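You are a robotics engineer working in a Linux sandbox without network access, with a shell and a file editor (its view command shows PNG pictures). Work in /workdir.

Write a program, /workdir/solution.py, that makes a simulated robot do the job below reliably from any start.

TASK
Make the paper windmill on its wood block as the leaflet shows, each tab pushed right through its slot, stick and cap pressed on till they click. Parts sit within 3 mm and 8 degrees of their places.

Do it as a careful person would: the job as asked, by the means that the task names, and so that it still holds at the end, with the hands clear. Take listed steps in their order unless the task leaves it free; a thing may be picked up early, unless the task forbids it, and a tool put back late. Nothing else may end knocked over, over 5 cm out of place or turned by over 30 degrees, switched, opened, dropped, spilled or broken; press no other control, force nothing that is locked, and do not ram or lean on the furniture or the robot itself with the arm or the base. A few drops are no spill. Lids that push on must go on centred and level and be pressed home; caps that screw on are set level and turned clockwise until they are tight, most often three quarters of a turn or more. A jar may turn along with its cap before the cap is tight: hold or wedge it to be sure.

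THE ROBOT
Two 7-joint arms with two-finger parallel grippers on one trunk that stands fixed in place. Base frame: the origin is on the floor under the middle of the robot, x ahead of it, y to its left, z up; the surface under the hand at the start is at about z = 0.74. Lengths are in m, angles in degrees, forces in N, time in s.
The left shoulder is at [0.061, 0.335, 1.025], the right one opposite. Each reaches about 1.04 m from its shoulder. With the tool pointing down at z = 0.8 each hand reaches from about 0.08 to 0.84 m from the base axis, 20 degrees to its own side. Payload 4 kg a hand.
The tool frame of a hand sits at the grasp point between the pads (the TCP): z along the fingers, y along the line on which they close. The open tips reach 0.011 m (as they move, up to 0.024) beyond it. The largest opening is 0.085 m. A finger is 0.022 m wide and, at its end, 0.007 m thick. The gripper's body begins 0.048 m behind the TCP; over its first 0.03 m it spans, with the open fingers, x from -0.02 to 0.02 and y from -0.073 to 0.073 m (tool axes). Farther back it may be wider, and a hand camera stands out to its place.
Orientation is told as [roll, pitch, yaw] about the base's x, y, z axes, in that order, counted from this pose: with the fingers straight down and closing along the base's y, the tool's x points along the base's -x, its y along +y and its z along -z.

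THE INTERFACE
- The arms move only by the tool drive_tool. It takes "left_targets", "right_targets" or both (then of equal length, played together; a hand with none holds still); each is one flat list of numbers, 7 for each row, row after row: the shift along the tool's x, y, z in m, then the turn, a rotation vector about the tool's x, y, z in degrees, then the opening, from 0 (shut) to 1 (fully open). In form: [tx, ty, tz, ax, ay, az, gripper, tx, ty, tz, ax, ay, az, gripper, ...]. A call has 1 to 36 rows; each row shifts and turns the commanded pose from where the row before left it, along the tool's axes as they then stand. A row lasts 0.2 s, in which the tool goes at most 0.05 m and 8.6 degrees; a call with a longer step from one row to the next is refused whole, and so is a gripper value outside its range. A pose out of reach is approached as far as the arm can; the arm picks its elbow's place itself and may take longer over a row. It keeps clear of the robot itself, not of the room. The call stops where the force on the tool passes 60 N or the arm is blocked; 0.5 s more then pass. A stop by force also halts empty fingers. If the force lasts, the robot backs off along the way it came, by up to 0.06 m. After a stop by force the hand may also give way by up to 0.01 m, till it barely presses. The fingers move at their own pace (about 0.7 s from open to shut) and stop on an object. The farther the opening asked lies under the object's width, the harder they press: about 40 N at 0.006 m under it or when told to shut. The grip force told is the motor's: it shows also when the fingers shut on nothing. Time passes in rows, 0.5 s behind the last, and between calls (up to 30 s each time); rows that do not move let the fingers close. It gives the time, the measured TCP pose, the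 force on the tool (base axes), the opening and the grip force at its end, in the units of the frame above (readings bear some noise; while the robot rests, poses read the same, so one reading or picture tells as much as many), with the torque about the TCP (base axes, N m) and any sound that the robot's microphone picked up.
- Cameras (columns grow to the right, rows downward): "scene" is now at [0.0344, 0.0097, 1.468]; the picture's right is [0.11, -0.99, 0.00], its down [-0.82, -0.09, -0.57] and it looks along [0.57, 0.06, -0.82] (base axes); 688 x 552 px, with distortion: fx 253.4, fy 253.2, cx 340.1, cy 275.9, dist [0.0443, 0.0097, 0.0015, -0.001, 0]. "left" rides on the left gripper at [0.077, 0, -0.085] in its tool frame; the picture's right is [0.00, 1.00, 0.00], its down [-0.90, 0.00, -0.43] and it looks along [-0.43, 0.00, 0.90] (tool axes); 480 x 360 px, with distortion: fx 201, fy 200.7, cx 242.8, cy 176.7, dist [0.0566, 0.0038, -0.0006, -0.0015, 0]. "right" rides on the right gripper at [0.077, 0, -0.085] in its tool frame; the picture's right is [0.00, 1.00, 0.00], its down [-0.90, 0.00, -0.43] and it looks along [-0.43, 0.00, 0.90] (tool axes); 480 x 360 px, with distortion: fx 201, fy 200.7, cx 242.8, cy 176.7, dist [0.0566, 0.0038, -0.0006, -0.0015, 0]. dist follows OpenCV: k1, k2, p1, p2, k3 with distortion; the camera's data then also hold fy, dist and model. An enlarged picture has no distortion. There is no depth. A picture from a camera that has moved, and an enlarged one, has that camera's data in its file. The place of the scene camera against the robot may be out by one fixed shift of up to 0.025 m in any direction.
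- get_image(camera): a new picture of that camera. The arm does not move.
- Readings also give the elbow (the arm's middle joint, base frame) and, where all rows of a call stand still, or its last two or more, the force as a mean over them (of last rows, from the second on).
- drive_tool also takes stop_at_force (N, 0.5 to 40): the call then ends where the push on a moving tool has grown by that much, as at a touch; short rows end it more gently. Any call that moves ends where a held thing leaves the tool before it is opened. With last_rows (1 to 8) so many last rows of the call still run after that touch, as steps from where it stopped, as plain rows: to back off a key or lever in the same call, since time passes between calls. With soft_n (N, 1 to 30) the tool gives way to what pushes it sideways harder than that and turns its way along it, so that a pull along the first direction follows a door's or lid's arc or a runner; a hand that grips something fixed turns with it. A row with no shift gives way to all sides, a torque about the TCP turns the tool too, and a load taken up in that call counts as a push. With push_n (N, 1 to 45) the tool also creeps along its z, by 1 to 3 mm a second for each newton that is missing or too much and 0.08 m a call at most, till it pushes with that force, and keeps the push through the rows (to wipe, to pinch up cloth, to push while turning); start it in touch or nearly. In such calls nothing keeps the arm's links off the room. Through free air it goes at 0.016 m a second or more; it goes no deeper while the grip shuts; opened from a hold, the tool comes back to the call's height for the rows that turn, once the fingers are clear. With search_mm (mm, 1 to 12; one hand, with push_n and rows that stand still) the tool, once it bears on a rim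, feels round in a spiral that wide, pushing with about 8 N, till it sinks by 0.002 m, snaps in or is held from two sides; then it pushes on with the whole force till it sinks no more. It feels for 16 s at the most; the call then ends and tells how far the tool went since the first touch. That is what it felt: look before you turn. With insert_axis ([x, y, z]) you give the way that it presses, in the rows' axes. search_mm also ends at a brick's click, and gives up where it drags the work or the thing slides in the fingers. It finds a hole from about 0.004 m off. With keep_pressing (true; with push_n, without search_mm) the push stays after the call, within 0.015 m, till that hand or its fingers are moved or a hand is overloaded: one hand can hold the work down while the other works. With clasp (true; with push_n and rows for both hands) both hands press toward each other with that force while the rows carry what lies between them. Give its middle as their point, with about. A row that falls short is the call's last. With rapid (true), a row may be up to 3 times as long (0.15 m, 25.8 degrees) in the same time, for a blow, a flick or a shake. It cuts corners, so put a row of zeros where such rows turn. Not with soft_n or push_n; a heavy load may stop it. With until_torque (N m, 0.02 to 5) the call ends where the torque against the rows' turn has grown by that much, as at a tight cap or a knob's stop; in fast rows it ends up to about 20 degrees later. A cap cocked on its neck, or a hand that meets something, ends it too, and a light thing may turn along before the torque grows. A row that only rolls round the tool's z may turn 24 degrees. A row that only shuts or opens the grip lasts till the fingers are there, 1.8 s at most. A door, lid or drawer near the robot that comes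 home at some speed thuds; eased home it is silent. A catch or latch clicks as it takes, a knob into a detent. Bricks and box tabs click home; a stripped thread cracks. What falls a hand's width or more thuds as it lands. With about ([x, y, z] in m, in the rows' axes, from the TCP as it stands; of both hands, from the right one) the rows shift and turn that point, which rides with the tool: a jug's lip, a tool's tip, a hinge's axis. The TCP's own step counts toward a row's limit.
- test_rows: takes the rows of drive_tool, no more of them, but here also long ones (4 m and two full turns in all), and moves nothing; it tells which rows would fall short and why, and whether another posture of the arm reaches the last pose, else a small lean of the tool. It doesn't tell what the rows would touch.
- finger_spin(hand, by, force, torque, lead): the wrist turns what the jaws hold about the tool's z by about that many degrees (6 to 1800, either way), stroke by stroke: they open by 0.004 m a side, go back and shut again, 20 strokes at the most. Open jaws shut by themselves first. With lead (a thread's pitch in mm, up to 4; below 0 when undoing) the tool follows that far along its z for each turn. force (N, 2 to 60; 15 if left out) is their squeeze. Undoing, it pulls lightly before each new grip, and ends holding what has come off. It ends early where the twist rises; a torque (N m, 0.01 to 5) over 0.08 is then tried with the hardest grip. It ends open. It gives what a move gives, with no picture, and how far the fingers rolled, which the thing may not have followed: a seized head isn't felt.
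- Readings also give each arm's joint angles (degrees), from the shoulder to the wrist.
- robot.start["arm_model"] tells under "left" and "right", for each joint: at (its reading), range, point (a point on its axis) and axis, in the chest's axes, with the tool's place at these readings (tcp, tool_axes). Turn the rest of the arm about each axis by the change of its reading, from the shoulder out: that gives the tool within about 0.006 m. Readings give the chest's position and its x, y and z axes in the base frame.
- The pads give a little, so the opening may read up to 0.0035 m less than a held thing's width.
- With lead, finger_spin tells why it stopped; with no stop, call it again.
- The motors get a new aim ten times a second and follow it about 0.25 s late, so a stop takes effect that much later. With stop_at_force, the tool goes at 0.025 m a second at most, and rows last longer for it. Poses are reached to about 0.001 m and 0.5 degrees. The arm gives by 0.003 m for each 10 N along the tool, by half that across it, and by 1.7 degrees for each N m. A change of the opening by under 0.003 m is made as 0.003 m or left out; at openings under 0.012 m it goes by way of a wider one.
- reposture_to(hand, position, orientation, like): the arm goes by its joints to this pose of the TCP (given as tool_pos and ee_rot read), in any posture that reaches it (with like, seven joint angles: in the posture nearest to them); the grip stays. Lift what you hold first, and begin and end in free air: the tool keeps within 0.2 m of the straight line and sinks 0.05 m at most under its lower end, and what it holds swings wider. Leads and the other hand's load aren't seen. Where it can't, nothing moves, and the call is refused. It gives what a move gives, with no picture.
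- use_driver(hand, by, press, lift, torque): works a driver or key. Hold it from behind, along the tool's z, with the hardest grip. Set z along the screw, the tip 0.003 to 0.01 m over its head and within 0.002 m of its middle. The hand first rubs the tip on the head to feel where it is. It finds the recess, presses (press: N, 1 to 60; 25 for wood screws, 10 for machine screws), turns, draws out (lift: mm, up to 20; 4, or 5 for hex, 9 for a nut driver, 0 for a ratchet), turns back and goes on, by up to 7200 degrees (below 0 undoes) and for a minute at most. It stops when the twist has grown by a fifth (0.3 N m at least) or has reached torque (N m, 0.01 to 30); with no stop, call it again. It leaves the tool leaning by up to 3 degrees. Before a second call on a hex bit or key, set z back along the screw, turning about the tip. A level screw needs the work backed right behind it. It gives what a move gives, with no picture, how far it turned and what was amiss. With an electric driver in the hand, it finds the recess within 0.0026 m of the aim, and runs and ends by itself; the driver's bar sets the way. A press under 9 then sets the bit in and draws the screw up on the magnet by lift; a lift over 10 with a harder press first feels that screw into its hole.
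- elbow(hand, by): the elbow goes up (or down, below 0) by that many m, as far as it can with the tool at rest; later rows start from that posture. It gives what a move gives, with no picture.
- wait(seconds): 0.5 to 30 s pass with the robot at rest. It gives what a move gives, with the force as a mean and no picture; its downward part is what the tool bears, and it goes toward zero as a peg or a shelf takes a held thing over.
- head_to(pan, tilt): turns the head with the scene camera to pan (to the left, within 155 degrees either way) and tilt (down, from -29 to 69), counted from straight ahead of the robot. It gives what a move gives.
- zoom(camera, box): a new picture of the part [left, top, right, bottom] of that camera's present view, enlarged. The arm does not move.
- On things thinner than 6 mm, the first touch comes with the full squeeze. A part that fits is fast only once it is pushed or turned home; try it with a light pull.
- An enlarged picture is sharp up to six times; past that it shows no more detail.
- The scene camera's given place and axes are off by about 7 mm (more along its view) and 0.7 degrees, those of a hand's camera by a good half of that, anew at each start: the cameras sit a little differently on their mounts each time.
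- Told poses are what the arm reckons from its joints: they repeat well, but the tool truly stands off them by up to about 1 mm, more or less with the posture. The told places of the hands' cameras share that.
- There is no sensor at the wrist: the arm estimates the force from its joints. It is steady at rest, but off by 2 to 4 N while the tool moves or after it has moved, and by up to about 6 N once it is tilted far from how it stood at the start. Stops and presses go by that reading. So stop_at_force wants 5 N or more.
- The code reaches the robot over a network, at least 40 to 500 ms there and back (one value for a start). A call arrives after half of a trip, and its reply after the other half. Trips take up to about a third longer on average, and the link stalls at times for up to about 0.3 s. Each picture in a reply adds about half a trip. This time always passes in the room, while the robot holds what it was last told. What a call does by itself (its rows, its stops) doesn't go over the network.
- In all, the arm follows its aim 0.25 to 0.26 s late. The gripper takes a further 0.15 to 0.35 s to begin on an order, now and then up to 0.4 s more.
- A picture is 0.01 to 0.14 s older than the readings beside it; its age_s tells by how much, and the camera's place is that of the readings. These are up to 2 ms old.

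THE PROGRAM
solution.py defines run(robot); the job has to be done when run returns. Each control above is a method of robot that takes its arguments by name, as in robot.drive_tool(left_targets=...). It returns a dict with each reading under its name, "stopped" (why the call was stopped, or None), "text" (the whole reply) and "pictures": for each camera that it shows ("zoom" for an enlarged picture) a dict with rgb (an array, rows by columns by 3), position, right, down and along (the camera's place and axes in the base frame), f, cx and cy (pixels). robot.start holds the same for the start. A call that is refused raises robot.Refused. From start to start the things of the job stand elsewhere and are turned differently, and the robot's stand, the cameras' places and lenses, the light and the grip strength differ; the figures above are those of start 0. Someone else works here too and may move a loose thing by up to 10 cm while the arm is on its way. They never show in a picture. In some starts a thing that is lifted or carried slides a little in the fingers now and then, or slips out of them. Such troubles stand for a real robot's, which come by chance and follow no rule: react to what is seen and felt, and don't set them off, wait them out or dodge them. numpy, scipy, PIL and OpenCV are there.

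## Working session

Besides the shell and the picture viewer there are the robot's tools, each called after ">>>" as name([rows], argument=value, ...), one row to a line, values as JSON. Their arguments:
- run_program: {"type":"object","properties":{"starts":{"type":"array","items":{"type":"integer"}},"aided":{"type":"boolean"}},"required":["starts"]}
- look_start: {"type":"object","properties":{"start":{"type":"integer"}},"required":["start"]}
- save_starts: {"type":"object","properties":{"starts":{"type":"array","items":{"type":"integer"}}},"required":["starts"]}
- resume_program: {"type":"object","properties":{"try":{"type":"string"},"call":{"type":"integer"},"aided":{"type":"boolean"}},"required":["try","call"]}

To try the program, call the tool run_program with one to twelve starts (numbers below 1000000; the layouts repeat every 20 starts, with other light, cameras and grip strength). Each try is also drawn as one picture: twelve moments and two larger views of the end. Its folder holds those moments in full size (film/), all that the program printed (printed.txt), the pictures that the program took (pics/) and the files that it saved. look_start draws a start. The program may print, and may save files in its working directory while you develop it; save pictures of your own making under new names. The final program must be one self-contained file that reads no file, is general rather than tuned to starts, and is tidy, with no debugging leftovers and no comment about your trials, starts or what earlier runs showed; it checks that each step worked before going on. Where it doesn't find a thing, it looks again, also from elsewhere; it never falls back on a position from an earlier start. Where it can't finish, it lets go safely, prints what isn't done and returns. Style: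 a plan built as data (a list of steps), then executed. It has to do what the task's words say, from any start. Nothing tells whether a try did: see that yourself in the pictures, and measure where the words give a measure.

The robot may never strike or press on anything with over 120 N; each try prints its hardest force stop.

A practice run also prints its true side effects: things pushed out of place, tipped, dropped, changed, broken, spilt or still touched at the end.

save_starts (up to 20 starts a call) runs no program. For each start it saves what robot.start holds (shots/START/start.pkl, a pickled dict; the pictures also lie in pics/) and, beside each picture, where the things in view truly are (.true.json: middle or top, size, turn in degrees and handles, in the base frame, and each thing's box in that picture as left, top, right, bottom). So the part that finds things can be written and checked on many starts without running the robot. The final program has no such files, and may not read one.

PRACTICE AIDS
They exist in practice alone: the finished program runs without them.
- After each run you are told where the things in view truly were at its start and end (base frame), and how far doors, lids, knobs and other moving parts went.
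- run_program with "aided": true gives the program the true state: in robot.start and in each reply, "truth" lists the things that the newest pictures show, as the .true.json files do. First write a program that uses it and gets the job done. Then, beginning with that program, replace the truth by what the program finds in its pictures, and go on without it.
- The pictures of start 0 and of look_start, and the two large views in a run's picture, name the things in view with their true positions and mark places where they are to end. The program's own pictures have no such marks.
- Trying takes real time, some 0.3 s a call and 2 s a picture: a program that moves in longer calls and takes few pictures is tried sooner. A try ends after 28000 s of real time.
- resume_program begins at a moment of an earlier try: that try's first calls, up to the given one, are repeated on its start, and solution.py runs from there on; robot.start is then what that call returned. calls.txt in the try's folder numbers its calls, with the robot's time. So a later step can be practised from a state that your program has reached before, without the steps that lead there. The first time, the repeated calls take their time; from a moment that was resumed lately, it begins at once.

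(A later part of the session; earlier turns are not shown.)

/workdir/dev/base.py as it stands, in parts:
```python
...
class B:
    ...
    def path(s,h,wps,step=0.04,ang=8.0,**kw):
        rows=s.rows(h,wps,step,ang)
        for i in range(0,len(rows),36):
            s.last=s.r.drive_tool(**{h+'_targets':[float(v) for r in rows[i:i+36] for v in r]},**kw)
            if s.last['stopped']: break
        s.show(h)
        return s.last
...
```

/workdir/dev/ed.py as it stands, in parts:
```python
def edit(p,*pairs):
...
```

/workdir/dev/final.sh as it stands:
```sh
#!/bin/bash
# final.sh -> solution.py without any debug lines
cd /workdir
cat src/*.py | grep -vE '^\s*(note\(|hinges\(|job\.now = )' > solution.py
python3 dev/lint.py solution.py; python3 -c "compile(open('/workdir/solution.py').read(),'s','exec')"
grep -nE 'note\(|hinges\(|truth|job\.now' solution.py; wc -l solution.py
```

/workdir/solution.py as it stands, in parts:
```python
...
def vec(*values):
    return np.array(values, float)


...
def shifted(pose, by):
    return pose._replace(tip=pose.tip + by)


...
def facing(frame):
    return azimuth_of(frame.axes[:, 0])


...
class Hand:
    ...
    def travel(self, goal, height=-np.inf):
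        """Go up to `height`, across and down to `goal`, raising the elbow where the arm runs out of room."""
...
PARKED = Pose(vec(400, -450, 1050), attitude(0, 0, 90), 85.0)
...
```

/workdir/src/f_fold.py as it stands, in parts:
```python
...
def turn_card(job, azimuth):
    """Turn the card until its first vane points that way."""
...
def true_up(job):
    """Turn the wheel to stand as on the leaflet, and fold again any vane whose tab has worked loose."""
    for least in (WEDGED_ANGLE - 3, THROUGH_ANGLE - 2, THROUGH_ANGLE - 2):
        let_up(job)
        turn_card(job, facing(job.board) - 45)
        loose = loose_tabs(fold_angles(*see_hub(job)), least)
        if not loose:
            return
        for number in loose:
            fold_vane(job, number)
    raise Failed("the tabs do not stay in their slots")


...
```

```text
truly, at the start (base frame, m): hub bead middle [0.468, 0.257, 0.757], turned -121.0 degrees; hub bead middle [0.547, 0.285, 0.757], turned -8.0 degrees; windmill card middle [0.425, 0.015, 0.776], turned -45.0 degrees; pinned stick middle [0.427, 0.18, 0.781], turned 0.0 degrees; pin cap middle [0.559, 0.233, 0.76], turned 105.0 degrees; windmill card fourth vane middle [0.411, -0.057, 0.776], turned to -0.0 degrees (shut 80.0, open 0.0); windmill card fourth tip middle [0.371, -0.071, 0.776], turned to -0.0 degrees (shut 149.0, open 0.0); windmill card first tip middle [0.511, -0.039, 0.776], turned to -0.0 degrees (shut 149.0, open 0.0); windmill card first vane middle [0.497, 0.001, 0.776], turned to -0.0 degrees (shut 80.0, open 0.0); paper windmill board middle [0.425, -0.105, 0.765], turned -90.0 degrees; windmill card third vane middle [0.353, 0.029, 0.776], turned to -0.0 degrees (shut 80.0, open 0.0); windmill card second vane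 middle [0.439, 0.087, 0.776], turned to -0.0 degrees (shut 80.0, open 0.0); windmill card second tip middle [0.479, 0.101, 0.776], turned to -0.0 degrees (shut 149.0, open 0.0); windmill card third tip middle [0.339, 0.069, 0.776], turned to -0.0 degrees (shut 149.0, open 0.0); bamboo handle middle [0.425, -0.398, 0.791], turned -90.0 degrees
truly, at the end (base frame, m): hub bead middle [0.426, -0.225, 0.813], turned 77.0 degrees; windmill card middle [0.425, -0.224, 0.806], turned -44.0 degrees; pinned stick middle [0.425, -0.287, 0.809], turned -90.0 degrees; pin cap middle [0.426, -0.225, 0.829], turned -18.0 degrees; windmill card second vane middle [0.429, -0.162, 0.822], turned to 80.6 degrees (shut 80.0, open 0.0); windmill card second tip middle [0.435, -0.182, 0.827], turned to 147.7 degrees (shut 149.0, open 0.0); windmill card third tip middle [0.384, -0.215, 0.827], turned to 146.5 degrees (shut 149.0, open 0.0); windmill card third vane middle [0.364, -0.221, 0.823], turned to 83.7 degrees (shut 80.0, open 0.0); windmill card first tip middle [0.467, -0.233, 0.827], turned to 147.0 degrees (shut 149.0, open 0.0); paper windmill board middle [0.425, -0.105, 0.765], turned -90.0 degrees; windmill card fourth tip middle [0.417, -0.265, 0.827], turned to 146.5 degrees (shut 149.0, open 0.0); windmill card first vane middle [0.487, -0.227, 0.822], turned to 82.5 degrees (shut 80.0, open 0.0); windmill card fourth vane middle [0.423, -0.285, 0.823], turned to 83.7 degrees (shut 80.0, open 0.0); bamboo handle middle [0.425, -0.398, 0.791], turned -90.0 degrees; paper windmill leaflet middle [0.807, -0.18, 0.873], turned -80.0 degrees
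truly, parts that move: windmill card fourth vane turns from 80 (shut) to 0 (open) degrees: -0 at the start, -0.3 to 95.6 on the way, 83.7 at the end; windmill card fourth tip turns from 149 (shut) to 0 (open) degrees: -0 at the start, -0.4 to 155.1 on the way, 146.5 at the end; windmill card first tip turns from 149 (shut) to 0 (open) degrees: -0 at the start, -0 to 154.6 on the way, 147 at the end; windmill card first vane turns from 80 (shut) to 0 (open) degrees: -0 at the start, -0.1 to 89.7 on the way, 82.5 at the end; windmill card third vane turns from 80 (shut) to 0 (open) degrees: -0 at the start, -0.2 to 95.7 on the way, 83.7 at the end; windmill card second vane turns from 80 (shut) to 0 (open) degrees: -0 at the start, -0.1 to 94 on the way, 80.6 at the end; windmill card second tip turns from 149 (shut) to 0 (open) degrees: -0 at the start, -0 to 154.8 on the way, 147.7 at the end; windmill card third tip turns from 149 (shut) to 0 (open) degrees: -0 at the start, -0 to 154.8 on the way, 146.5 at the end
The windmill is finished.

start 131: the program ran to its end; ended at 724 s after 321 calls; force stops 0; side effects: none; picture: runs/072_start131/film.png
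truly, at the start (base frame, m): hub bead middle [0.544, 0.408, 0.757], turned 30.0 degrees; hub bead middle [0.434, 0.366, 0.757], turned -60.0 degrees; windmill card middle [0.575, 0.165, 0.776], turned -45.0 degrees; pinned stick middle [0.577, 0.33, 0.781], turned 0.0 degrees; pin cap middle [0.669, 0.388, 0.76], turned -56.0 degrees; windmill card fourth tip middle [0.521, 0.079, 0.776], turned to -0.0 degrees (shut 149.0, open 0.0); windmill card fourth vane middle [0.561, 0.093, 0.776], turned to -0.0 degrees (shut 80.0, open 0.0); windmill card third tip middle [0.489, 0.219, 0.776], turned to -0.0 degrees (shut 149.0, open 0.0); windmill card third vane middle [0.503, 0.179, 0.776], turned to -0.0 degrees (shut 80.0, open 0.0); windmill card second vane middle [0.589, 0.237, 0.776], turned to -0.0 degrees (shut 80.0, open 0.0); paper windmill board middle [0.575, 0.045, 0.765], turned -90.0 degrees; windmill card second tip middle [0.629, 0.252, 0.776], turned to -0.0 degrees (shut 149.0, open 0.0); windmill card first tip middle [0.661, 0.111, 0.776], turned to -0.0 degrees (shut 149.0, open 0.0); bamboo handle middle [0.575, -0.248, 0.791], turned -90.0 degrees; windmill card first vane middle [0.647, 0.151, 0.776], turned to -0.0 degrees (shut 80.0, open 0.0)
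truly, at the end (base frame, m): hub bead middle [0.574, -0.074, 0.813], turned 78.0 degrees; windmill card middle [0.575, -0.074, 0.806], turned -48.0 degrees; pinned stick middle [0.575, -0.137, 0.809], turned -90.0 degrees; pin cap middle [0.575, -0.074, 0.83], turned -121.0 degrees; windmill card second vane middle [0.582, -0.013, 0.823], turned to 83.0 degrees (shut 80.0, open 0.0); windmill card second tip middle [0.586, -0.033, 0.827], turned to 146.8 degrees (shut 149.0, open 0.0); windmill card third tip middle [0.534, -0.063, 0.827], turned to 146.6 degrees (shut 149.0, open 0.0); windmill card third vane middle [0.514, -0.067, 0.822], turned to 83.6 degrees (shut 80.0, open 0.0); windmill card first tip middle [0.616, -0.085, 0.827], turned to 146.9 degrees (shut 149.0, open 0.0); paper windmill board middle [0.575, 0.045, 0.765], turned -90.0 degrees; windmill card fourth tip middle [0.564, -0.115, 0.827], turned to 146.6 degrees (shut 149.0, open 0.0); windmill card first vane middle [0.636, -0.081, 0.823], turned to 82.8 degrees (shut 80.0, open 0.0); windmill card fourth vane middle [0.569, -0.135, 0.822], turned to 83.5 degrees (shut 80.0, open 0.0); bamboo handle middle [0.575, -0.248, 0.791], turned -90.0 degrees; paper windmill leaflet middle [0.942, 0.025, 0.873], turned -81.0 degrees
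truly, parts that move: windmill card fourth tip turns from 149 (shut) to 0 (open) degrees: -0 at the start, -0.3 to 154.6 on the way, 146.6 at the end; windmill card fourth vane turns from 80 (shut) to 0 (open) degrees: -0 at the start, -0 to 90.2 on the way, 83.5 at the end; windmill card third tip turns from 149 (shut) to 0 (open) degrees: -0 at the start, -0 to 154.6 on the way, 146.6 at the end; windmill card third vane turns from 80 (shut) to 0 (open) degrees: -0 at the start, -0.1 to 93.7 on the way, 83.6 at the end; windmill card second vane turns from 80 (shut) to 0 (open) degrees: -0 at the start, -0 to 89.9 on the way, 83 at the end; windmill card second tip turns from 149 (shut) to 0 (open) degrees: -0 at the start, -0 to 154.8 on the way, 146.8 at the end; windmill card first tip turns from 149 (shut) to 0 (open) degrees: -0 at the start, -0 to 154.8 on the way, 146.9 at the end; windmill card first vane turns from 80 (shut) to 0 (open) degrees: -0 at the start, -0 to 96.5 on the way, 82.8 at the end
The windmill is finished.

start 132: the program ran to its end; ended at 759 s after 388 calls; force stops 0; side effects: none; picture: runs/072_start132/film.png
truly, at the start (base frame, m): hub bead middle [0.308, 0.256, 0.757], turned -107.0 degrees; hub bead middle [0.345, 0.234, 0.757], turned 33.0 degrees; windmill card middle [0.425, 0.015, 0.776], turned -45.0 degrees; pinned stick middle [0.427, 0.18, 0.781], turned 0.0 degrees; pin cap middle [0.511, 0.307, 0.76], turned -40.0 degrees; windmill card fourth vane middle [0.411, -0.057, 0.776], turned to -0.0 degrees (shut 80.0, open 0.0); windmill card first tip middle [0.511, -0.039, 0.776], turned to -0.0 degrees (shut 149.0, open 0.0); windmill card first vane middle [0.497, 0.001, 0.776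], turned to -0.0 degrees (shut 80.0, open 0.0); windmill card fourth tip middle [0.371, -0.071, 0.776], turned to -0.0 degrees (shut 149.0, open 0.0); paper windmill board middle [0.425, -0.105, 0.765], turned -90.0 degrees; windmill card third vane middle [0.353, 0.029, 0.776], turned to -0.0 degrees (shut 80.0, open 0.0); windmill card second vane middle [0.439, 0.087, 0.776], turned to -0.0 degrees (shut 80.0, open 0.0); windmill card second tip middle [0.479, 0.101, 0.776], turned to -0.0 degrees (shut 149.0, open 0.0); windmill card third tip middle [0.339, 0.069, 0.776], turned to -0.0 degrees (shut 149.0, open 0.0); paper windmill leaflet middle [0.791, -0.148, 0.873], turned -71.0 degrees; bamboo handle middle [0.425, -0.398, 0.791], turned -90.0 degrees
truly, at the end (base frame, m): hub bead middle [0.425, -0.225, 0.813], turned 78.0 degrees; windmill card middle [0.425, -0.225, 0.806], turned -45.0 degrees; pinned stick middle [0.425, -0.287, 0.809], turned -90.0 degrees; pin cap middle [0.425, -0.225, 0.83], turned 165.0 degrees; windmill card second vane middle [0.429, -0.164, 0.822], turned to 82.4 degrees (shut 80.0, open 0.0); windmill card second tip middle [0.435, -0.184, 0.826], turned to 147.0 degrees (shut 149.0, open 0.0); windmill card third tip middle [0.383, -0.216, 0.827], turned to 147.0 degrees (shut 149.0, open 0.0); windmill card third vane middle [0.363, -0.221, 0.823], turned to 82.4 degrees (shut 80.0, open 0.0); windmill card first tip middle [0.466, -0.235, 0.827], turned to 147.0 degrees (shut 149.0, open 0.0); paper windmill board middle [0.425, -0.105, 0.765], turned -90.0 degrees; windmill card fourth tip middle [0.416, -0.266, 0.827], turned to 146.5 degrees (shut 149.0, open 0.0); windmill card first vane middle [0.486, -0.229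, 0.822], turned to 82.5 degrees (shut 80.0, open 0.0); windmill card fourth vane middle [0.421, -0.287, 0.823], turned to 83.6 degrees (shut 80.0, open 0.0); bamboo handle middle [0.425, -0.398, 0.791], turned -90.0 degrees; paper windmill leaflet middle [0.791, -0.148, 0.873], turned -71.0 degrees
truly, parts that move: windmill card fourth vane turns from 80 (shut) to 0 (open) degrees: -0 at the start, -0.5 to 90.5 on the way, 83.6 at the end; windmill card first tip turns from 149 (shut) to 0 (open) degrees: -0 at the start, -0 to 155.1 on the way, 147 at the end; windmill card first vane turns from 80 (shut) to 0 (open) degrees: -0 at the start, -0 to 90.6 on the way, 82.5 at the end; windmill card fourth tip turns from 149 (shut) to 0 (open) degrees: -0 at the start, -0.3 to 154.7 on the way, 146.5 at the end; windmill card third vane turns from 80 (shut) to 0 (open) degrees: -0 at the start, -0.1 to 92.6 on the way, 82.4 at the end; windmill card second vane turns from 80 (shut) to 0 (open) degrees: -0 at the start, -0 to 89.4 on the way, 82.4 at the end; windmill card second tip turns from 149 (shut) to 0 (open) degrees: -0 at the start, -0 to 154.9 on the way, 147 at the end; windmill card third tip turns from 149 (shut) to 0 (open) degrees: -0 at the start, -0 to 154.7 on the way, 147 at the end
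The windmill is finished.

start 133: the program ran to its end; ended at 692 s after 329 calls; force stops 0; side effects: none; picture: runs/072_start133/film.png
truly, at the start (base frame, m): hub bead middle [0.454, 0.387, 0.757], turned 140.0 degrees; hub bead middle [0.719, 0.405, 0.757], turned -89.0 degrees; windmill card middle [0.575, 0.115, 0.776], turned -45.0 degrees; pinned stick middle [0.577, 0.28, 0.781], turned 0.0 degrees; pin cap middle [0.686, 0.336, 0.76], turned -21.0 degrees; windmill card fourth tip middle [0.521, 0.029, 0.776], turned to -0.0 degrees (shut 149.0, open 0.0); windmill card fourth vane middle [0.561, 0.043, 0.776], turned to -0.0 degrees (shut 80.0, open 0.0); windmill card third vane middle [0.503, 0.129, 0.776], turned to -0.0 degrees (shut 80.0, open 0.0); windmill card third tip middle [0.489, 0.169, 0.776], turned to -0.0 degrees (shut 149.0, open 0.0); paper windmill board middle [0.575, -0.005, 0.765], turned -90.0 degrees; windmill card first tip middle [0.661, 0.061, 0.776], turned to -0.0 degrees (shut 149.0, open 0.0); windmill card second vane middle [0.589, 0.187, 0.776], turned to -0.0 degrees (shut 80.0, open 0.0); windmill card first vane middle [0.647, 0.101, 0.776], turned to -0.0 degrees (shut 80.0, open 0.0); windmill card second tip middle [0.629, 0.201, 0.776], turned to -0.0 degrees (shut 149.0, open 0.0); bamboo handle middle [0.575, -0.298, 0.791], turned -90.0 degrees
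truly, at the end (base frame, m): hub bead middle [0.575, -0.125, 0.813], turned -67.0 degrees; windmill card middle [0.575, -0.125, 0.806], turned -49.0 degrees; pinned stick middle [0.575, -0.187, 0.809], turned -90.0 degrees; pin cap middle [0.575, -0.125, 0.829], turned -84.0 degrees; windmill card second vane middle [0.583, -0.063, 0.823], turned to 82.2 degrees (shut 80.0, open 0.0); windmill card second tip middle [0.587, -0.084, 0.827], turned to 147.1 degrees (shut 149.0, open 0.0); windmill card third tip middle [0.535, -0.113, 0.827], turned to 146.5 degrees (shut 149.0, open 0.0); windmill card third vane middle [0.514, -0.117, 0.822], turned to 83.7 degrees (shut 80.0, open 0.0); paper windmill board middle [0.575, -0.005, 0.765], turned -90.0 degrees; windmill card first tip middle [0.616, -0.136, 0.827], turned to 146.8 degrees (shut 149.0, open 0.0); windmill card fourth tip middle [0.564, -0.165, 0.827], turned to 146.4 degrees (shut 149.0, open 0.0); windmill card first vane middle [0.636, -0.132, 0.823], turned to 83.0 degrees (shut 80.0, open 0.0); windmill card fourth vane middle [0.568, -0.185, 0.823], turned to 84.0 degrees (shut 80.0, open 0.0); bamboo handle middle [0.575, -0.298, 0.791], turned -90.0 degrees; paper windmill leaflet middle [0.915, -0.087, 0.873], turned -77.0 degrees
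truly, parts that move: windmill card fourth tip turns from 149 (shut) to 0 (open) degrees: -0 at the start, -1.1 to 154.3 on the way, 146.4 at the end; windmill card fourth vane turns from 80 (shut) to 0 (open) degrees: -0 at the start, -1 to 95.1 on the way, 84 at the end; windmill card third vane turns from 80 (shut) to 0 (open) degrees: -0 at the start, -0.1 to 96.7 on the way, 83.7 at the end; windmill card third tip turns from 149 (shut) to 0 (open) degrees: -0 at the start, -0 to 154.4 on the way, 146.5 at the end; windmill card first tip turns from 149 (shut) to 0 (open) degrees: -0 at the start, -0 to 154.1 on the way, 146.8 at the end; windmill card second vane turns from 80 (shut) to 0 (open) degrees: -0 at the start, -0 to 95.5 on the way, 82.2 at the end; windmill card first vane turns from 80 (shut) to 0 (open) degrees: -0 at the start, -0 to 95.2 on the way, 83 at the end; windmill card second tip turns from 149 (shut) to 0 (open) degrees: -0 at the start, -0 to 154.5 on the way, 147.1 at the end
The windmill is finished.

start 134: the program ran to its end; ended at 731 s after 334 calls; force stops 0; side effects: none; picture: runs/072_start134/film.png
truly, at the start (base frame, m): hub bead middle [0.448, 0.195, 0.757], turned 137.0 degrees; hub bead middle [0.383, 0.334, 0.757], turned 121.0 degrees; windmill card middle [0.425, 0.065, 0.776], turned -45.0 degrees; pinned stick middle [0.427, 0.23, 0.781], turned 0.0 degrees; pin cap middle [0.584, 0.35, 0.76], turned -152.0 degrees; windmill card fourth vane middle [0.411, -0.007, 0.776], turned to -0.0 degrees (shut 80.0, open 0.0); windmill card fourth tip middle [0.371, -0.021, 0.776], turned to -0.0 degrees (shut 149.0, open 0.0); windmill card first tip middle [0.511, 0.011, 0.776],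 turned to -0.0 degrees (shut 149.0, open 0.0); paper windmill board middle [0.425, -0.055, 0.765], turned -90.0 degrees; windmill card first vane middle [0.497, 0.051, 0.776], turned to -0.0 degrees (shut 80.0, open 0.0); windmill card third vane middle [0.353, 0.079, 0.776], turned to -0.0 degrees (shut 80.0, open 0.0); windmill card second vane middle [0.439, 0.137, 0.776], turned to -0.0 degrees (shut 80.0, open 0.0); windmill card second tip middle [0.479, 0.151, 0.776], turned to -0.0 degrees (shut 149.0, open 0.0); windmill card third tip middle [0.339, 0.119, 0.776], turned to -0.0 degrees (shut 149.0, open 0.0); bamboo handle middle [0.425, -0.348, 0.791], turned -90.0 degrees; paper windmill leaflet middle [0.762, -0.121, 0.873], turned -103.0 degrees
truly, at the end (base frame, m): hub bead middle [0.425, -0.175, 0.813], turned -11.0 degrees; windmill card middle [0.426, -0.174, 0.806], turned -45.0 degrees; pinned stick middle [0.425, -0.237, 0.809], turned -90.0 degrees; pin cap middle [0.426, -0.175, 0.829], turned 82.0 degrees; windmill card second vane middle [0.43, -0.112, 0.823], turned to 81.8 degrees (shut 80.0, open 0.0); windmill card second tip middle [0.435, -0.132, 0.827], turned to 147.2 degrees (shut 149.0, open 0.0); windmill card third tip middle [0.384, -0.165, 0.826], turned to 146.6 degrees (shut 149.0, open 0.0); windmill card third vane middle [0.364, -0.17, 0.822], turned to 83.6 degrees (shut 80.0, open 0.0); windmill card first tip middle [0.467, -0.184, 0.827], turned to 146.9 degrees (shut 149.0, open 0.0); paper windmill board middle [0.425, -0.055, 0.765], turned -90.0 degrees; windmill card first vane middle [0.487, -0.178, 0.823], turned to 82.7 degrees (shut 80.0, open 0.0); windmill card fourth tip middle [0.415, -0.216, 0.827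], turned to 147.5 degrees (shut 149.0, open 0.0); windmill card fourth vane middle [0.421, -0.236, 0.822], turned to 81.2 degrees (shut 80.0, open 0.0); bamboo handle middle [0.425, -0.348, 0.791], turned -90.0 degrees; paper windmill leaflet middle [0.762, -0.121, 0.873], turned -103.0 degrees
truly, parts that move: windmill card fourth vane turns from 80 (shut) to 0 (open) degrees: -0 at the start, -0 to 92.4 on the way, 81.2 at the end; windmill card fourth tip turns from 149 (shut) to 0 (open) degrees: -0 at the start, -0.7 to 154.4 on the way, 147.5 at the end; windmill card first tip turns from 149 (shut) to 0 (open) degrees: -0 at the start, -0 to 154.4 on the way, 146.9 at the end; windmill card first vane turns from 80 (shut) to 0 (open) degrees: -0 at the start, -0 to 94.5 on the way, 82.7 at the end; windmill card third vane turns from 80 (shut) to 0 (open) degrees: -0 at the start, -0.1 to 94.7 on the way, 83.6 at the end; windmill card second vane turns from 80 (shut) to 0 (open) degrees: -0 at the start, -0 to 93.3 on the way, 81.8 at the end; windmill card second tip turns from 149 (shut) to 0 (open) degrees: -0 at the start, -0 to 154.3 on the way, 147.2 at the end; windmill card third tip turns from 149 (shut) to 0 (open) degrees: -0 at the start, -0 to 154.6 on the way, 146.6 at the end
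The windmill is finished.

start 135: the program ran to its end; ended at 765 s after 366 calls; force stops 0; side effects: none; picture: runs/072_start135/film.png
truly, at the start (base frame, m): hub bead middle [0.504, 0.248, 0.757], turned -136.0 degrees; hub bead middle [0.321, 0.152, 0.757], turned -20.0 degrees; windmill card middle [0.425, 0.015, 0.776], turned -45.0 degrees; pinned stick middle [0.427, 0.18, 0.781], turned 0.0 degrees; pin cap middle [0.527, 0.299, 0.76], turned 151.0 degrees; windmill card fourth vane middle [0.411, -0.057, 0.776], turned to -0.0 degrees (shut 80.0, open 0.0); windmill card fourth tip middle [0.371, -0.071, 0.776], turned to -0.0 degrees (shut 149.0, open 0.0); windmill card first tip middle [0.511, -0.039, 0.776], turned to -0.0 degrees (shut 149.0, open 0.0); paper windmill board middle [0.425, -0.105, 0.765], turned -90.0 degrees; windmill card first vane middle [0.497, 0.001, 0.776], turned to -0.0 degrees (shut 80.0, open 0.0); windmill card third vane middle [0.353, 0.029, 0.776], turned to -0.0 degrees (shut 80.0, open 0.0); windmill card second tip middle [0.479, 0.102, 0.776], turned to -0.0 degrees (shut 149.0, open 0.0); windmill card second vane middle [0.439, 0.087, 0.776], turned to -0.0 degrees (shut 80.0, open 0.0); windmill card third tip middle [0.339, 0.069, 0.776], turned to -0.0 degrees (shut 149.0, open 0.0); paper windmill leaflet middle [0.74, -0.165, 0.873], turned -85.0 degrees; bamboo handle middle [0.425, -0.398, 0.791], turned -90.0 degrees
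truly, at the end (base frame, m): hub bead middle [0.425, -0.225, 0.813], turned 123.0 degrees; windmill card middle [0.425, -0.224, 0.806], turned -46.0 degrees; pinned stick middle [0.425, -0.287, 0.809], turned -90.0 degrees; pin cap middle [0.425, -0.225, 0.829], turned 10.0 degrees; windmill card second vane middle [0.43, -0.163, 0.822], turned to 81.9 degrees (shut 80.0, open 0.0); windmill card second tip middle [0.436, -0.182, 0.826], turned to 147.2 degrees (shut 149.0, open 0.0); windmill card third tip middle [0.384, -0.214, 0.827], turned to 146.7 degrees (shut 149.0, open 0.0); windmill card third vane middle [0.364, -0.219, 0.823], turned to 83.2 degrees (shut 80.0, open 0.0); paper windmill board middle [0.425, -0.105, 0.765], turned -90.0 degrees; windmill card first tip middle [0.466, -0.234, 0.827], turned to 146.9 degrees (shut 149.0, open 0.0); windmill card fourth tip middle [0.415, -0.265, 0.827], turned to 146.5 degrees (shut 149.0, open 0.0); windmill card first vane middle [0.486, -0.229, 0.822], turned to 82.6 degrees (shut 80.0, open 0.0); windmill card fourth vane middle [0.42, -0.285, 0.823], turned to 83.6 degrees (shut 80.0, open 0.0); bamboo handle middle [0.425, -0.398, 0.791], turned -90.0 degrees; paper windmill leaflet middle [0.74, -0.165, 0.873], turned -85.0 degrees
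truly, parts that move: windmill card fourth vane turns from 80 (shut) to 0 (open) degrees: -0 at the start, -0 to 94 on the way, 83.6 at the end; windmill card fourth tip turns from 149 (shut) to 0 (open) degrees: -0 at the start, -0.7 to 153.6 on the way, 146.5 at the end; windmill card first tip turns from 149 (shut) to 0 (open) degrees: -0 at the start, -0 to 154.5 on the way, 146.9 at the end; windmill card first vane turns from 80 (shut) to 0 (open) degrees: -0 at the start, -0.1 to 95.5 on the way, 82.6 at the end; windmill card third vane turns from 80 (shut) to 0 (open) degrees: -0 at the start, -0.2 to 96.4 on the way, 83.2 at the end; windmill card second tip turns from 149 (shut) to 0 (open) degrees: -0 at the start, -0 to 153.8 on the way, 147.2 at the end; windmill card second vane turns from 80 (shut) to 0 (open) degrees: -0 at the start, -0.1 to 93.4 on the way, 81.9 at the end; windmill card third tip turns from 149 (shut) to 0 (open) degrees: -0 at the start, -0 to 153.9 on the way, 146.7 at the end
Trying to put the second bead on the pin: the left hand was stopped on its way: stopped in row 7 (left hand): the held thing left the tool; the commanded pose is now the measured one.
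The windmill is finished.
```

```bash
cd /workdir; ls runs/072_start126 runs/072_start126/film; grep -n -i "stop" runs/072_start126/calls.txt | head; sed -n '1,3p' runs/072_start126/calls.txt; grep -l "60 N" runs/*/printed.txt | tr '\n' ' '; grep -h "60 N" runs/*/printed.txt | sed 's/the force on the tool.*//' | cut -c1-150
```

```text
runs/072_start126:
calls.txt
film
film.png
pics
printed.txt
solution.py

runs/072_start126/film:
00_0s.png
01_31s.png
02_67s.png
03_92s.png
04_131s.png
05_186s.png
06_237s.png
07_332s.png
08_415s.png
09_516s.png
10_713s.png
11_766s.png
1 3.5 s drive_tool
2 3.7 s zoom
3 12.4 s drive_tool
runs/022_start5/printed.txt runs/031_start20/printed.txt runs/036_start38/printed.txt runs/036_start39/printed.txt runs/037_start39/printed.txt runs/038_start39/printed.txt runs/040_start49/printed.txt runs/040_start60/printed.txt runs/041_start69/printed.txt runs/043_start55/printed.txt runs/043_start59/printed.txt runs/043_start77/printed.txt runs/043_start82/printed.txt runs/043_start90/printed.txt runs/052_start103/printed.txt runs/052_start106/printed.txt runs/052_start113/printed.txt runs/054_start103/printed.txt runs/057_start103/printed.txt runs/059_start103/printed.txt runs/072_start126/printed.txt    call 93 stopped in row 4 (right hand): 
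Trying to put the card on the pin: the right hand was stopped on its way: stopped in row 4 (right hand): 
   call 157 stopped in row 4 (left hand): 
Trying to fold vane 1 and push its tab through its slot: the right hand was stopped on its way: stopped in row 4 (left hand): 
   call 283 stopped in row 1 (left hand): 
Trying to press tab 3 home once more: the right hand was stopped on its way: stopped in row 1 (left hand): 
   call 152 stopped in row 1 (left hand): 
Trying to fold vane 2 and push its tab through its slot: the right hand was stopped on its way: stopped in row 1 (left hand): 
   call 129 stopped in row 1 (left hand): 
the right hand was stopped on its way: stopped in row 1 (left hand): 
   call 129 stopped (left hand): 
   call 161 stopped in row 10 (left hand): 
Trying to fold vane 2 and push its tab through its slot: the right hand was stopped on its way: stopped in row 10 (left hand): 
   call 172 stopped in row 13 (left hand): 
Trying to fold vane 2 and push its tab through its slot: the right hand was stopped on its way: stopped in row 13 (left hand): 
   call 199 stopped in row 1 (left hand): 
Trying to fold vane 3 and push its tab through its slot: the right hand was stopped on its way: stopped in row 1 (left hand): 
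   call 242 stopped in row 14 (left hand): 
Trying to fold vane 4 and push its tab through its slot: the right hand was stopped on its way: stopped in row 14 (left hand): 
   call 135 stopped in row 7 (left hand): 
   call 312 stopped in row 2 (left hand): 
Trying to fold vane 4 and push its tab through its slot: the right hand was stopped on its way: stopped in row 2 (left hand): 
   call 131 stopped in row 8 (left hand): 
   call 150 stopped in row 14 (left hand): 
Trying to fold vane 1 and push its tab through its slot: the right hand was stopped on its way: stopped in row 14 (left hand): 
   call 369 stopped in row 7 (left hand): 
   call 171 stopped in row 4 (left hand): 
Trying to fold vane 2 and push its tab through its slot: the right hand was stopped on its way: stopped in row 4 (left hand): 
   call 262 stopped in row 12 (left hand): 
Trying to fold vane 4 and push its tab through its slot: the right hand was stopped on its way: stopped in row 12 (left hand): 
Trying to fold vane 2 and push its tab through its slot: the right hand was stopped on its way: stopped in row 10 (left hand): 
Trying to fold vane 4 and push its tab through its slot: the right hand was stopped on its way: stopped in row 14 (left hand): 
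Trying to fold vane 2 and push its tab through its slot: the right hand was stopped on its way: stopped in row 13 (left hand): 
stops so far: 1, the hardest at 60 N
stopped in row 10 (left hand): 
   call 5 stopped in row 1 (left hand): 
   call 5 stopped in row 1 (left hand): 
Trying to fold vane 2 and push its tab through its slot: the right hand was stopped on its way: stopped in row 14 (left hand): 
Trying to fold vane 4 and push its tab through its slot: the right hand was stopped on its way: stopped in row 12 (left hand): 
```

View /workdir/runs/072_start126/film.png

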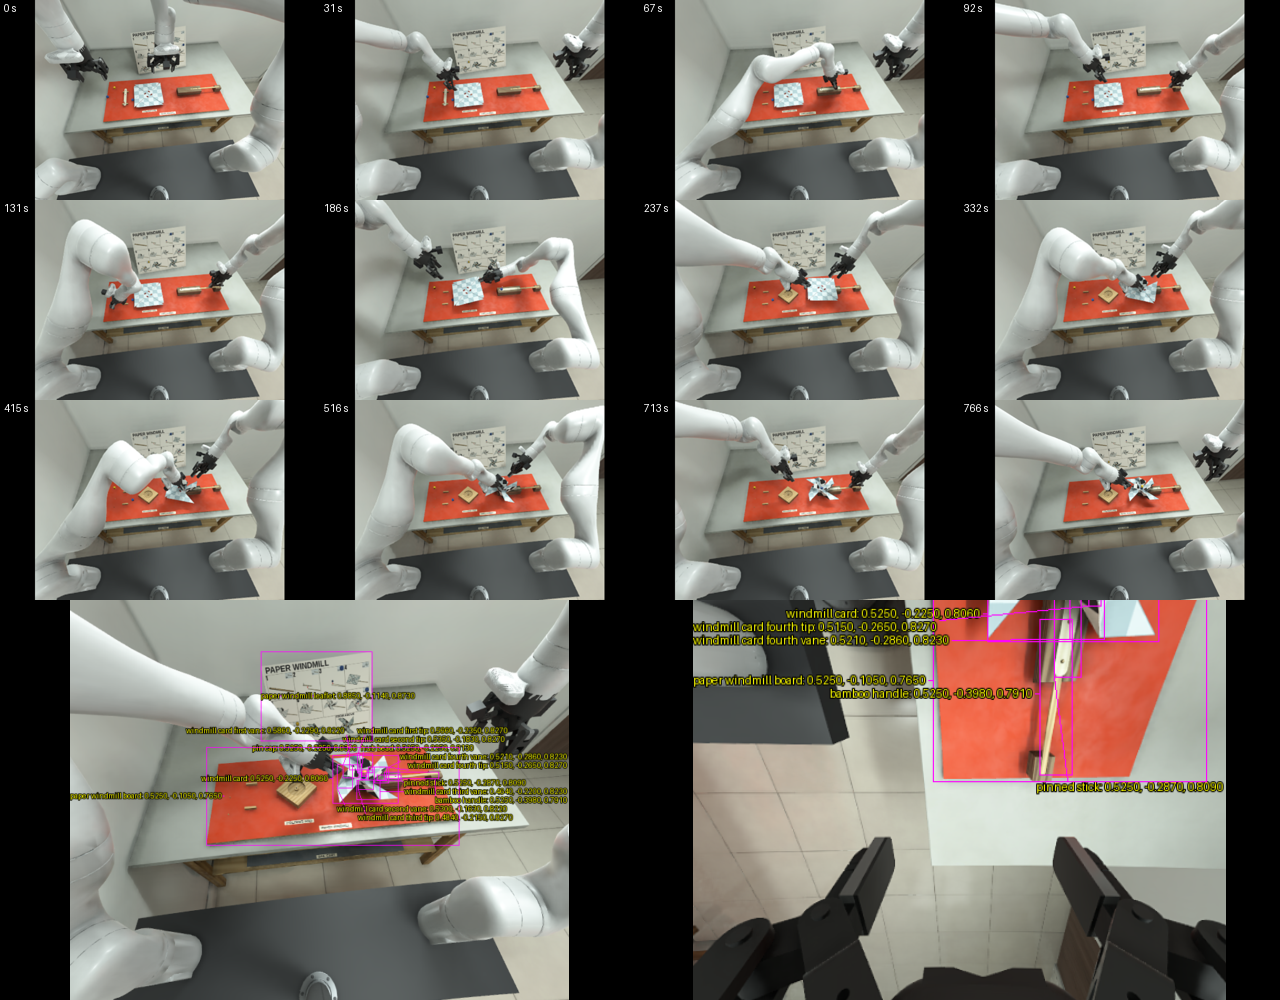

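```bash
cd /workdir && python3 - <<'E'
import sys; sys.path.insert(0,'dev')
from ed import edit
edit('src/f_fold.py',('''        turn_card(job, facing(job.board) - 45)
    job.right.travel(PARKED, job.clear_height)
''','''        turn_card(job, facing(job.board) - 45)
    job.right.travel(PARKED, job.clear_height)
    job.left.travel(shifted(job.left.pose, vec(0, 80, 100)))
'''))
E
dev/final.sh; cp solution.py /tmp/sol_073.py; diff /tmp/sol_072.py solution.py
```

```text
unused top: ['run']
attrs never read set()
1848 solution.py
1778a1779
>     job.left.travel(shifted(job.left.pose, vec(0, 80, 100)))
```

>>> run_program(starts=[136,137,138,139,140,141,142,143,144,145,146,147])

```text
start 136: the program ran to its end; ended at 754 s after 341 calls; force stops 0; side effects: none; picture: runs/073_start136/film.png
truly, at the start (base frame, m): hub bead middle [0.632, 0.124, 0.757], turned -21.0 degrees; hub bead middle [0.39, 0.177, 0.757], turned 87.0 degrees; windmill card middle [0.525, -0.035, 0.776], turned -45.0 degrees; pinned stick middle [0.527, 0.13, 0.781], turned 0.0 degrees; pin cap middle [0.659, 0.19, 0.76], turned 156.0 degrees; windmill card fourth tip middle [0.471, -0.121, 0.776], turned to -0.0 degrees (shut 149.0, open 0.0); windmill card fourth vane middle [0.511, -0.107, 0.776], turned to -0.0 degrees (shut 80.0, open 0.0); windmill card second tip middle [0.579, 0.052, 0.776], turned to -0.0 degrees (shut 149.0, open 0.0); windmill card second vane middle [0.539, 0.037, 0.776], turned to -0.0 degrees (shut 80.0, open 0.0); paper windmill board middle [0.525, -0.155, 0.765], turned -90.0 degrees; windmill card third tip middle [0.439, 0.019, 0.776], turned to -0.0 degrees (shut 149.0, open 0.0); windmill card first tip middle [0.611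, -0.089, 0.776], turned to -0.0 degrees (shut 149.0, open 0.0); windmill card third vane middle [0.453, -0.021, 0.776], turned to -0.0 degrees (shut 80.0, open 0.0); bamboo handle middle [0.525, -0.448, 0.791], turned -90.0 degrees; windmill card first vane middle [0.597, -0.049, 0.776], turned to -0.0 degrees (shut 80.0, open 0.0); paper windmill leaflet middle [0.862, -0.224, 0.873], turned -75.0 degrees
truly, at the end (base frame, m): hub bead middle [0.525, -0.275, 0.813], turned -53.0 degrees; windmill card middle [0.525, -0.275, 0.806], turned -48.0 degrees; pinned stick middle [0.525, -0.337, 0.809], turned -90.0 degrees; pin cap middle [0.525, -0.275, 0.83], turned 91.0 degrees; windmill card second vane middle [0.531, -0.213, 0.822], turned to 82.9 degrees (shut 80.0, open 0.0); windmill card second tip middle [0.536, -0.234, 0.826], turned to 146.8 degrees (shut 149.0, open 0.0); windmill card third tip middle [0.484, -0.263, 0.827], turned to 146.9 degrees (shut 149.0, open 0.0); windmill card third vane middle [0.464, -0.268, 0.823], turned to 82.6 degrees (shut 80.0, open 0.0); windmill card fourth vane middle [0.518, -0.336, 0.823], turned to 82.4 degrees (shut 80.0, open 0.0); paper windmill board middle [0.525, -0.155, 0.765], turned -90.0 degrees; windmill card fourth tip middle [0.513, -0.316, 0.827], turned to 147.0 degrees (shut 149.0, open 0.0); windmill card first tip middle [0.566, -0.286, 0.827], turned to 146.9 degrees (shut 149.0, open 0.0); bamboo handle middle [0.525, -0.448, 0.791], turned -90.0 degrees; windmill card first vane middle [0.586, -0.281, 0.822], turned to 82.7 degrees (shut 80.0, open 0.0); paper windmill leaflet middle [0.862, -0.224, 0.873], turned -75.0 degrees
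truly, parts that move: windmill card fourth tip turns from 149 (shut) to 0 (open) degrees: -0 at the start, -0.5 to 155.1 on the way, 147 at the end; windmill card fourth vane turns from 80 (shut) to 0 (open) degrees: -0 at the start, -0 to 93.5 on the way, 82.4 at the end; windmill card second tip turns from 149 (shut) to 0 (open) degrees: -0 at the start, -0 to 155 on the way, 146.8 at the end; windmill card second vane turns from 80 (shut) to 0 (open) degrees: -0 at the start, -0.1 to 91.4 on the way, 82.9 at the end; windmill card third tip turns from 149 (shut) to 0 (open) degrees: -0 at the start, -0 to 155.2 on the way, 146.9 at the end; windmill card first tip turns from 149 (shut) to 0 (open) degrees: -0 at the start, -0 to 155.3 on the way, 146.9 at the end; windmill card third vane turns from 80 (shut) to 0 (open) degrees: -0 at the start, -0.2 to 92.7 on the way, 82.6 at the end; windmill card first vane turns from 80 (shut) to 0 (open) degrees: -0 at the start, -0.1 to 94.3 on the way, 82.7 at the end
The windmill is finished.

start 137: the program ran to its end; ended at 700 s after 325 calls; force stops 0; side effects: none; picture: runs/073_start137/film.png
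truly, at the start (base frame, m): hub bead middle [0.444, 0.319, 0.757], turned 93.0 degrees; hub bead middle [0.389, 0.257, 0.757], turned -50.0 degrees; windmill card middle [0.525, 0.115, 0.776], turned -45.0 degrees; pinned stick middle [0.527, 0.28, 0.781], turned 0.0 degrees; pin cap middle [0.632, 0.329, 0.76], turned -116.0 degrees; windmill card fourth tip middle [0.471, 0.029, 0.776], turned to -0.0 degrees (shut 149.0, open 0.0); windmill card fourth vane middle [0.511, 0.043, 0.776], turned to -0.0 degrees (shut 80.0, open 0.0); windmill card third vane middle [0.453, 0.129, 0.776], turned to -0.0 degrees (shut 80.0, open 0.0); paper windmill board middle [0.525, -0.005, 0.765], turned -90.0 degrees; windmill card third tip middle [0.439, 0.169, 0.776], turned to -0.0 degrees (shut 149.0, open 0.0); windmill card first tip middle [0.611, 0.061, 0.776], turned to -0.0 degrees (shut 149.0, open 0.0); windmill card first vane middle [0.597, 0.101, 0.776], turned to -0.0 degrees (shut 80.0, open 0.0); windmill card second vane middle [0.539, 0.187, 0.776], turned to -0.0 degrees (shut 80.0, open 0.0); bamboo handle middle [0.525, -0.298, 0.791], turned -90.0 degrees; windmill card second tip middle [0.579, 0.202, 0.776], turned to -0.0 degrees (shut 149.0, open 0.0)
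truly, at the end (base frame, m): hub bead middle [0.525, -0.124, 0.813], turned -104.0 degrees; windmill card middle [0.525, -0.124, 0.806], turned -47.0 degrees; pinned stick middle [0.525, -0.187, 0.809], turned -90.0 degrees; pin cap middle [0.525, -0.124, 0.83], turned 179.0 degrees; windmill card second vane middle [0.53, -0.063, 0.822], turned to 83.1 degrees (shut 80.0, open 0.0); windmill card second tip middle [0.535, -0.083, 0.827], turned to 146.7 degrees (shut 149.0, open 0.0); windmill card third tip middle [0.484, -0.114, 0.827], turned to 146.5 degrees (shut 149.0, open 0.0); windmill card third vane middle [0.464, -0.119, 0.823], turned to 83.7 degrees (shut 80.0, open 0.0); paper windmill board middle [0.525, -0.005, 0.765], turned -90.0 degrees; windmill card first tip middle [0.566, -0.135, 0.827], turned to 146.9 degrees (shut 149.0, open 0.0); windmill card first vane middle [0.586, -0.13, 0.823], turned to 82.8 degrees (shut 80.0, open 0.0); windmill card fourth tip middle [0.514, -0.165, 0.827], turned to 146.6 degrees (shut 149.0, open 0.0); windmill card fourth vane middle [0.519, -0.185, 0.823], turned to 83.4 degrees (shut 80.0, open 0.0); bamboo handle middle [0.525, -0.298, 0.791], turned -90.0 degrees
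truly, parts that move: windmill card fourth tip turns from 149 (shut) to 0 (open) degrees: -0 at the start, -1.5 to 153.8 on the way, 146.6 at the end; windmill card fourth vane turns from 80 (shut) to 0 (open) degrees: -0 at the start, -0.7 to 94.6 on the way, 83.4 at the end; windmill card third vane turns from 80 (shut) to 0 (open) degrees: -0 at the start, -0.1 to 97.6 on the way, 83.7 at the end; windmill card third tip turns from 149 (shut) to 0 (open) degrees: -0 at the start, -0 to 153.7 on the way, 146.5 at the end; windmill card first tip turns from 149 (shut) to 0 (open) degrees: -0 at the start, -0 to 154.3 on the way, 146.9 at the end; windmill card first vane turns from 80 (shut) to 0 (open) degrees: -0 at the start, -0 to 93.6 on the way, 82.8 at the end; windmill card second vane turns from 80 (shut) to 0 (open) degrees: -0 at the start, -0.1 to 93 on the way, 83.1 at the end; windmill card second tip turns from 149 (shut) to 0 (open) degrees: -0 at the start, -0 to 153.7 on the way, 146.7 at the end
The windmill is finished.

start 138: the program ran to its end; ended at 786 s after 352 calls; force stops 1, the hardest at 60 N; side effects: none; picture: runs/073_start138/film.png
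truly, at the start (base frame, m): hub bead middle [0.422, 0.221, 0.757], turned -46.0 degrees; hub bead middle [0.485, 0.312, 0.757], turned -107.0 degrees; windmill card middle [0.475, 0.015, 0.776], turned -45.0 degrees; pinned stick middle [0.477, 0.18, 0.781], turned 0.0 degrees; pin cap middle [0.595, 0.215, 0.76], turned 158.0 degrees; windmill card fourth vane middle [0.461, -0.057, 0.776], turned to -0.0 degrees (shut 80.0, open 0.0); windmill card fourth tip middle [0.421, -0.071, 0.776], turned to -0.0 degrees (shut 149.0, open 0.0); windmill card first tip middle [0.561, -0.039, 0.776], turned to -0.0 degrees (shut 149.0, open 0.0); windmill card third vane middle [0.403, 0.029, 0.776], turned to -0.0 degrees (shut 80.0, open 0.0); windmill card first vane middle [0.547, 0.001, 0.776], turned to -0.0 degrees (shut 80.0, open 0.0); paper windmill board middle [0.475, -0.105, 0.765], turned -90.0 degrees; windmill card third tip middle [0.389, 0.069, 0.776], turned to -0.0 degrees (shut 149.0, open 0.0); windmill card second vane middle [0.489, 0.087, 0.776], turned to -0.0 degrees (shut 80.0, open 0.0); windmill card second tip middle [0.529, 0.101, 0.776], turned to -0.0 degrees (shut 149.0, open 0.0); paper windmill leaflet middle [0.801, -0.123, 0.873], turned -83.0 degrees; bamboo handle middle [0.475, -0.398, 0.791], turned -90.0 degrees
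truly, at the end (base frame, m): hub bead middle [0.475, -0.225, 0.813], turned 97.0 degrees; windmill card middle [0.475, -0.225, 0.806], turned -47.0 degrees; pinned stick middle [0.475, -0.287, 0.809], turned -90.0 degrees; pin cap middle [0.475, -0.225, 0.829], turned 47.0 degrees; windmill card second vane middle [0.481, -0.163, 0.822], turned to 83.0 degrees (shut 80.0, open 0.0); windmill card second tip middle [0.486, -0.184, 0.827], turned to 146.8 degrees (shut 149.0, open 0.0); windmill card third tip middle [0.434, -0.214, 0.827], turned to 147.2 degrees (shut 149.0, open 0.0); windmill card third vane middle [0.414, -0.219, 0.823], turned to 81.9 degrees (shut 80.0, open 0.0); bamboo handle middle [0.475, -0.398, 0.791], turned -90.0 degrees; paper windmill board middle [0.475, -0.105, 0.765], turned -90.0 degrees; windmill card first tip middle [0.517, -0.235, 0.827], turned to 146.9 degrees (shut 149.0, open 0.0); windmill card fourth vane middle [0.47, -0.286, 0.823], turned to 83.9 degrees (shut 80.0, open 0.0); windmill card first vane middle [0.537, -0.23, 0.822], turned to 82.5 degrees (shut 80.0, open 0.0); windmill card fourth tip middle [0.465, -0.265, 0.827], turned to 146.4 degrees (shut 149.0, open 0.0); paper windmill leaflet middle [0.801, -0.123, 0.873], turned -83.0 degrees
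truly, parts that move: windmill card fourth vane turns from 80 (shut) to 0 (open) degrees: -0 at the start, -0.5 to 92.5 on the way, 83.9 at the end; windmill card fourth tip turns from 149 (shut) to 0 (open) degrees: -0 at the start, -1.5 to 154.2 on the way, 146.4 at the end; windmill card first tip turns from 149 (shut) to 0 (open) degrees: -0 at the start, -0 to 154.8 on the way, 146.9 at the end; windmill card third vane turns from 80 (shut) to 0 (open) degrees: -0 at the start, -0.1 to 95.1 on the way, 81.9 at the end; windmill card first vane turns from 80 (shut) to 0 (open) degrees: -0 at the start, -0 to 93.7 on the way, 82.5 at the end; windmill card third tip turns from 149 (shut) to 0 (open) degrees: -0 at the start, -0 to 154.9 on the way, 147.2 at the end; windmill card second vane turns from 80 (shut) to 0 (open) degrees: -0 at the start, -0 to 96.3 on the way, 83 at the end; windmill card second tip turns from 149 (shut) to 0 (open) degrees: -0 at the start, -0 to 154.8 on the way, 146.8 at the end
Trying to fold vane 4 and push its tab through its slot: the right hand was stopped on its way: stopped in row 9 (left hand): the force on the tool passed its limit at 60 N (the readings are from after the stop); the commanded pose is now the measured one.
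The windmill is finished.

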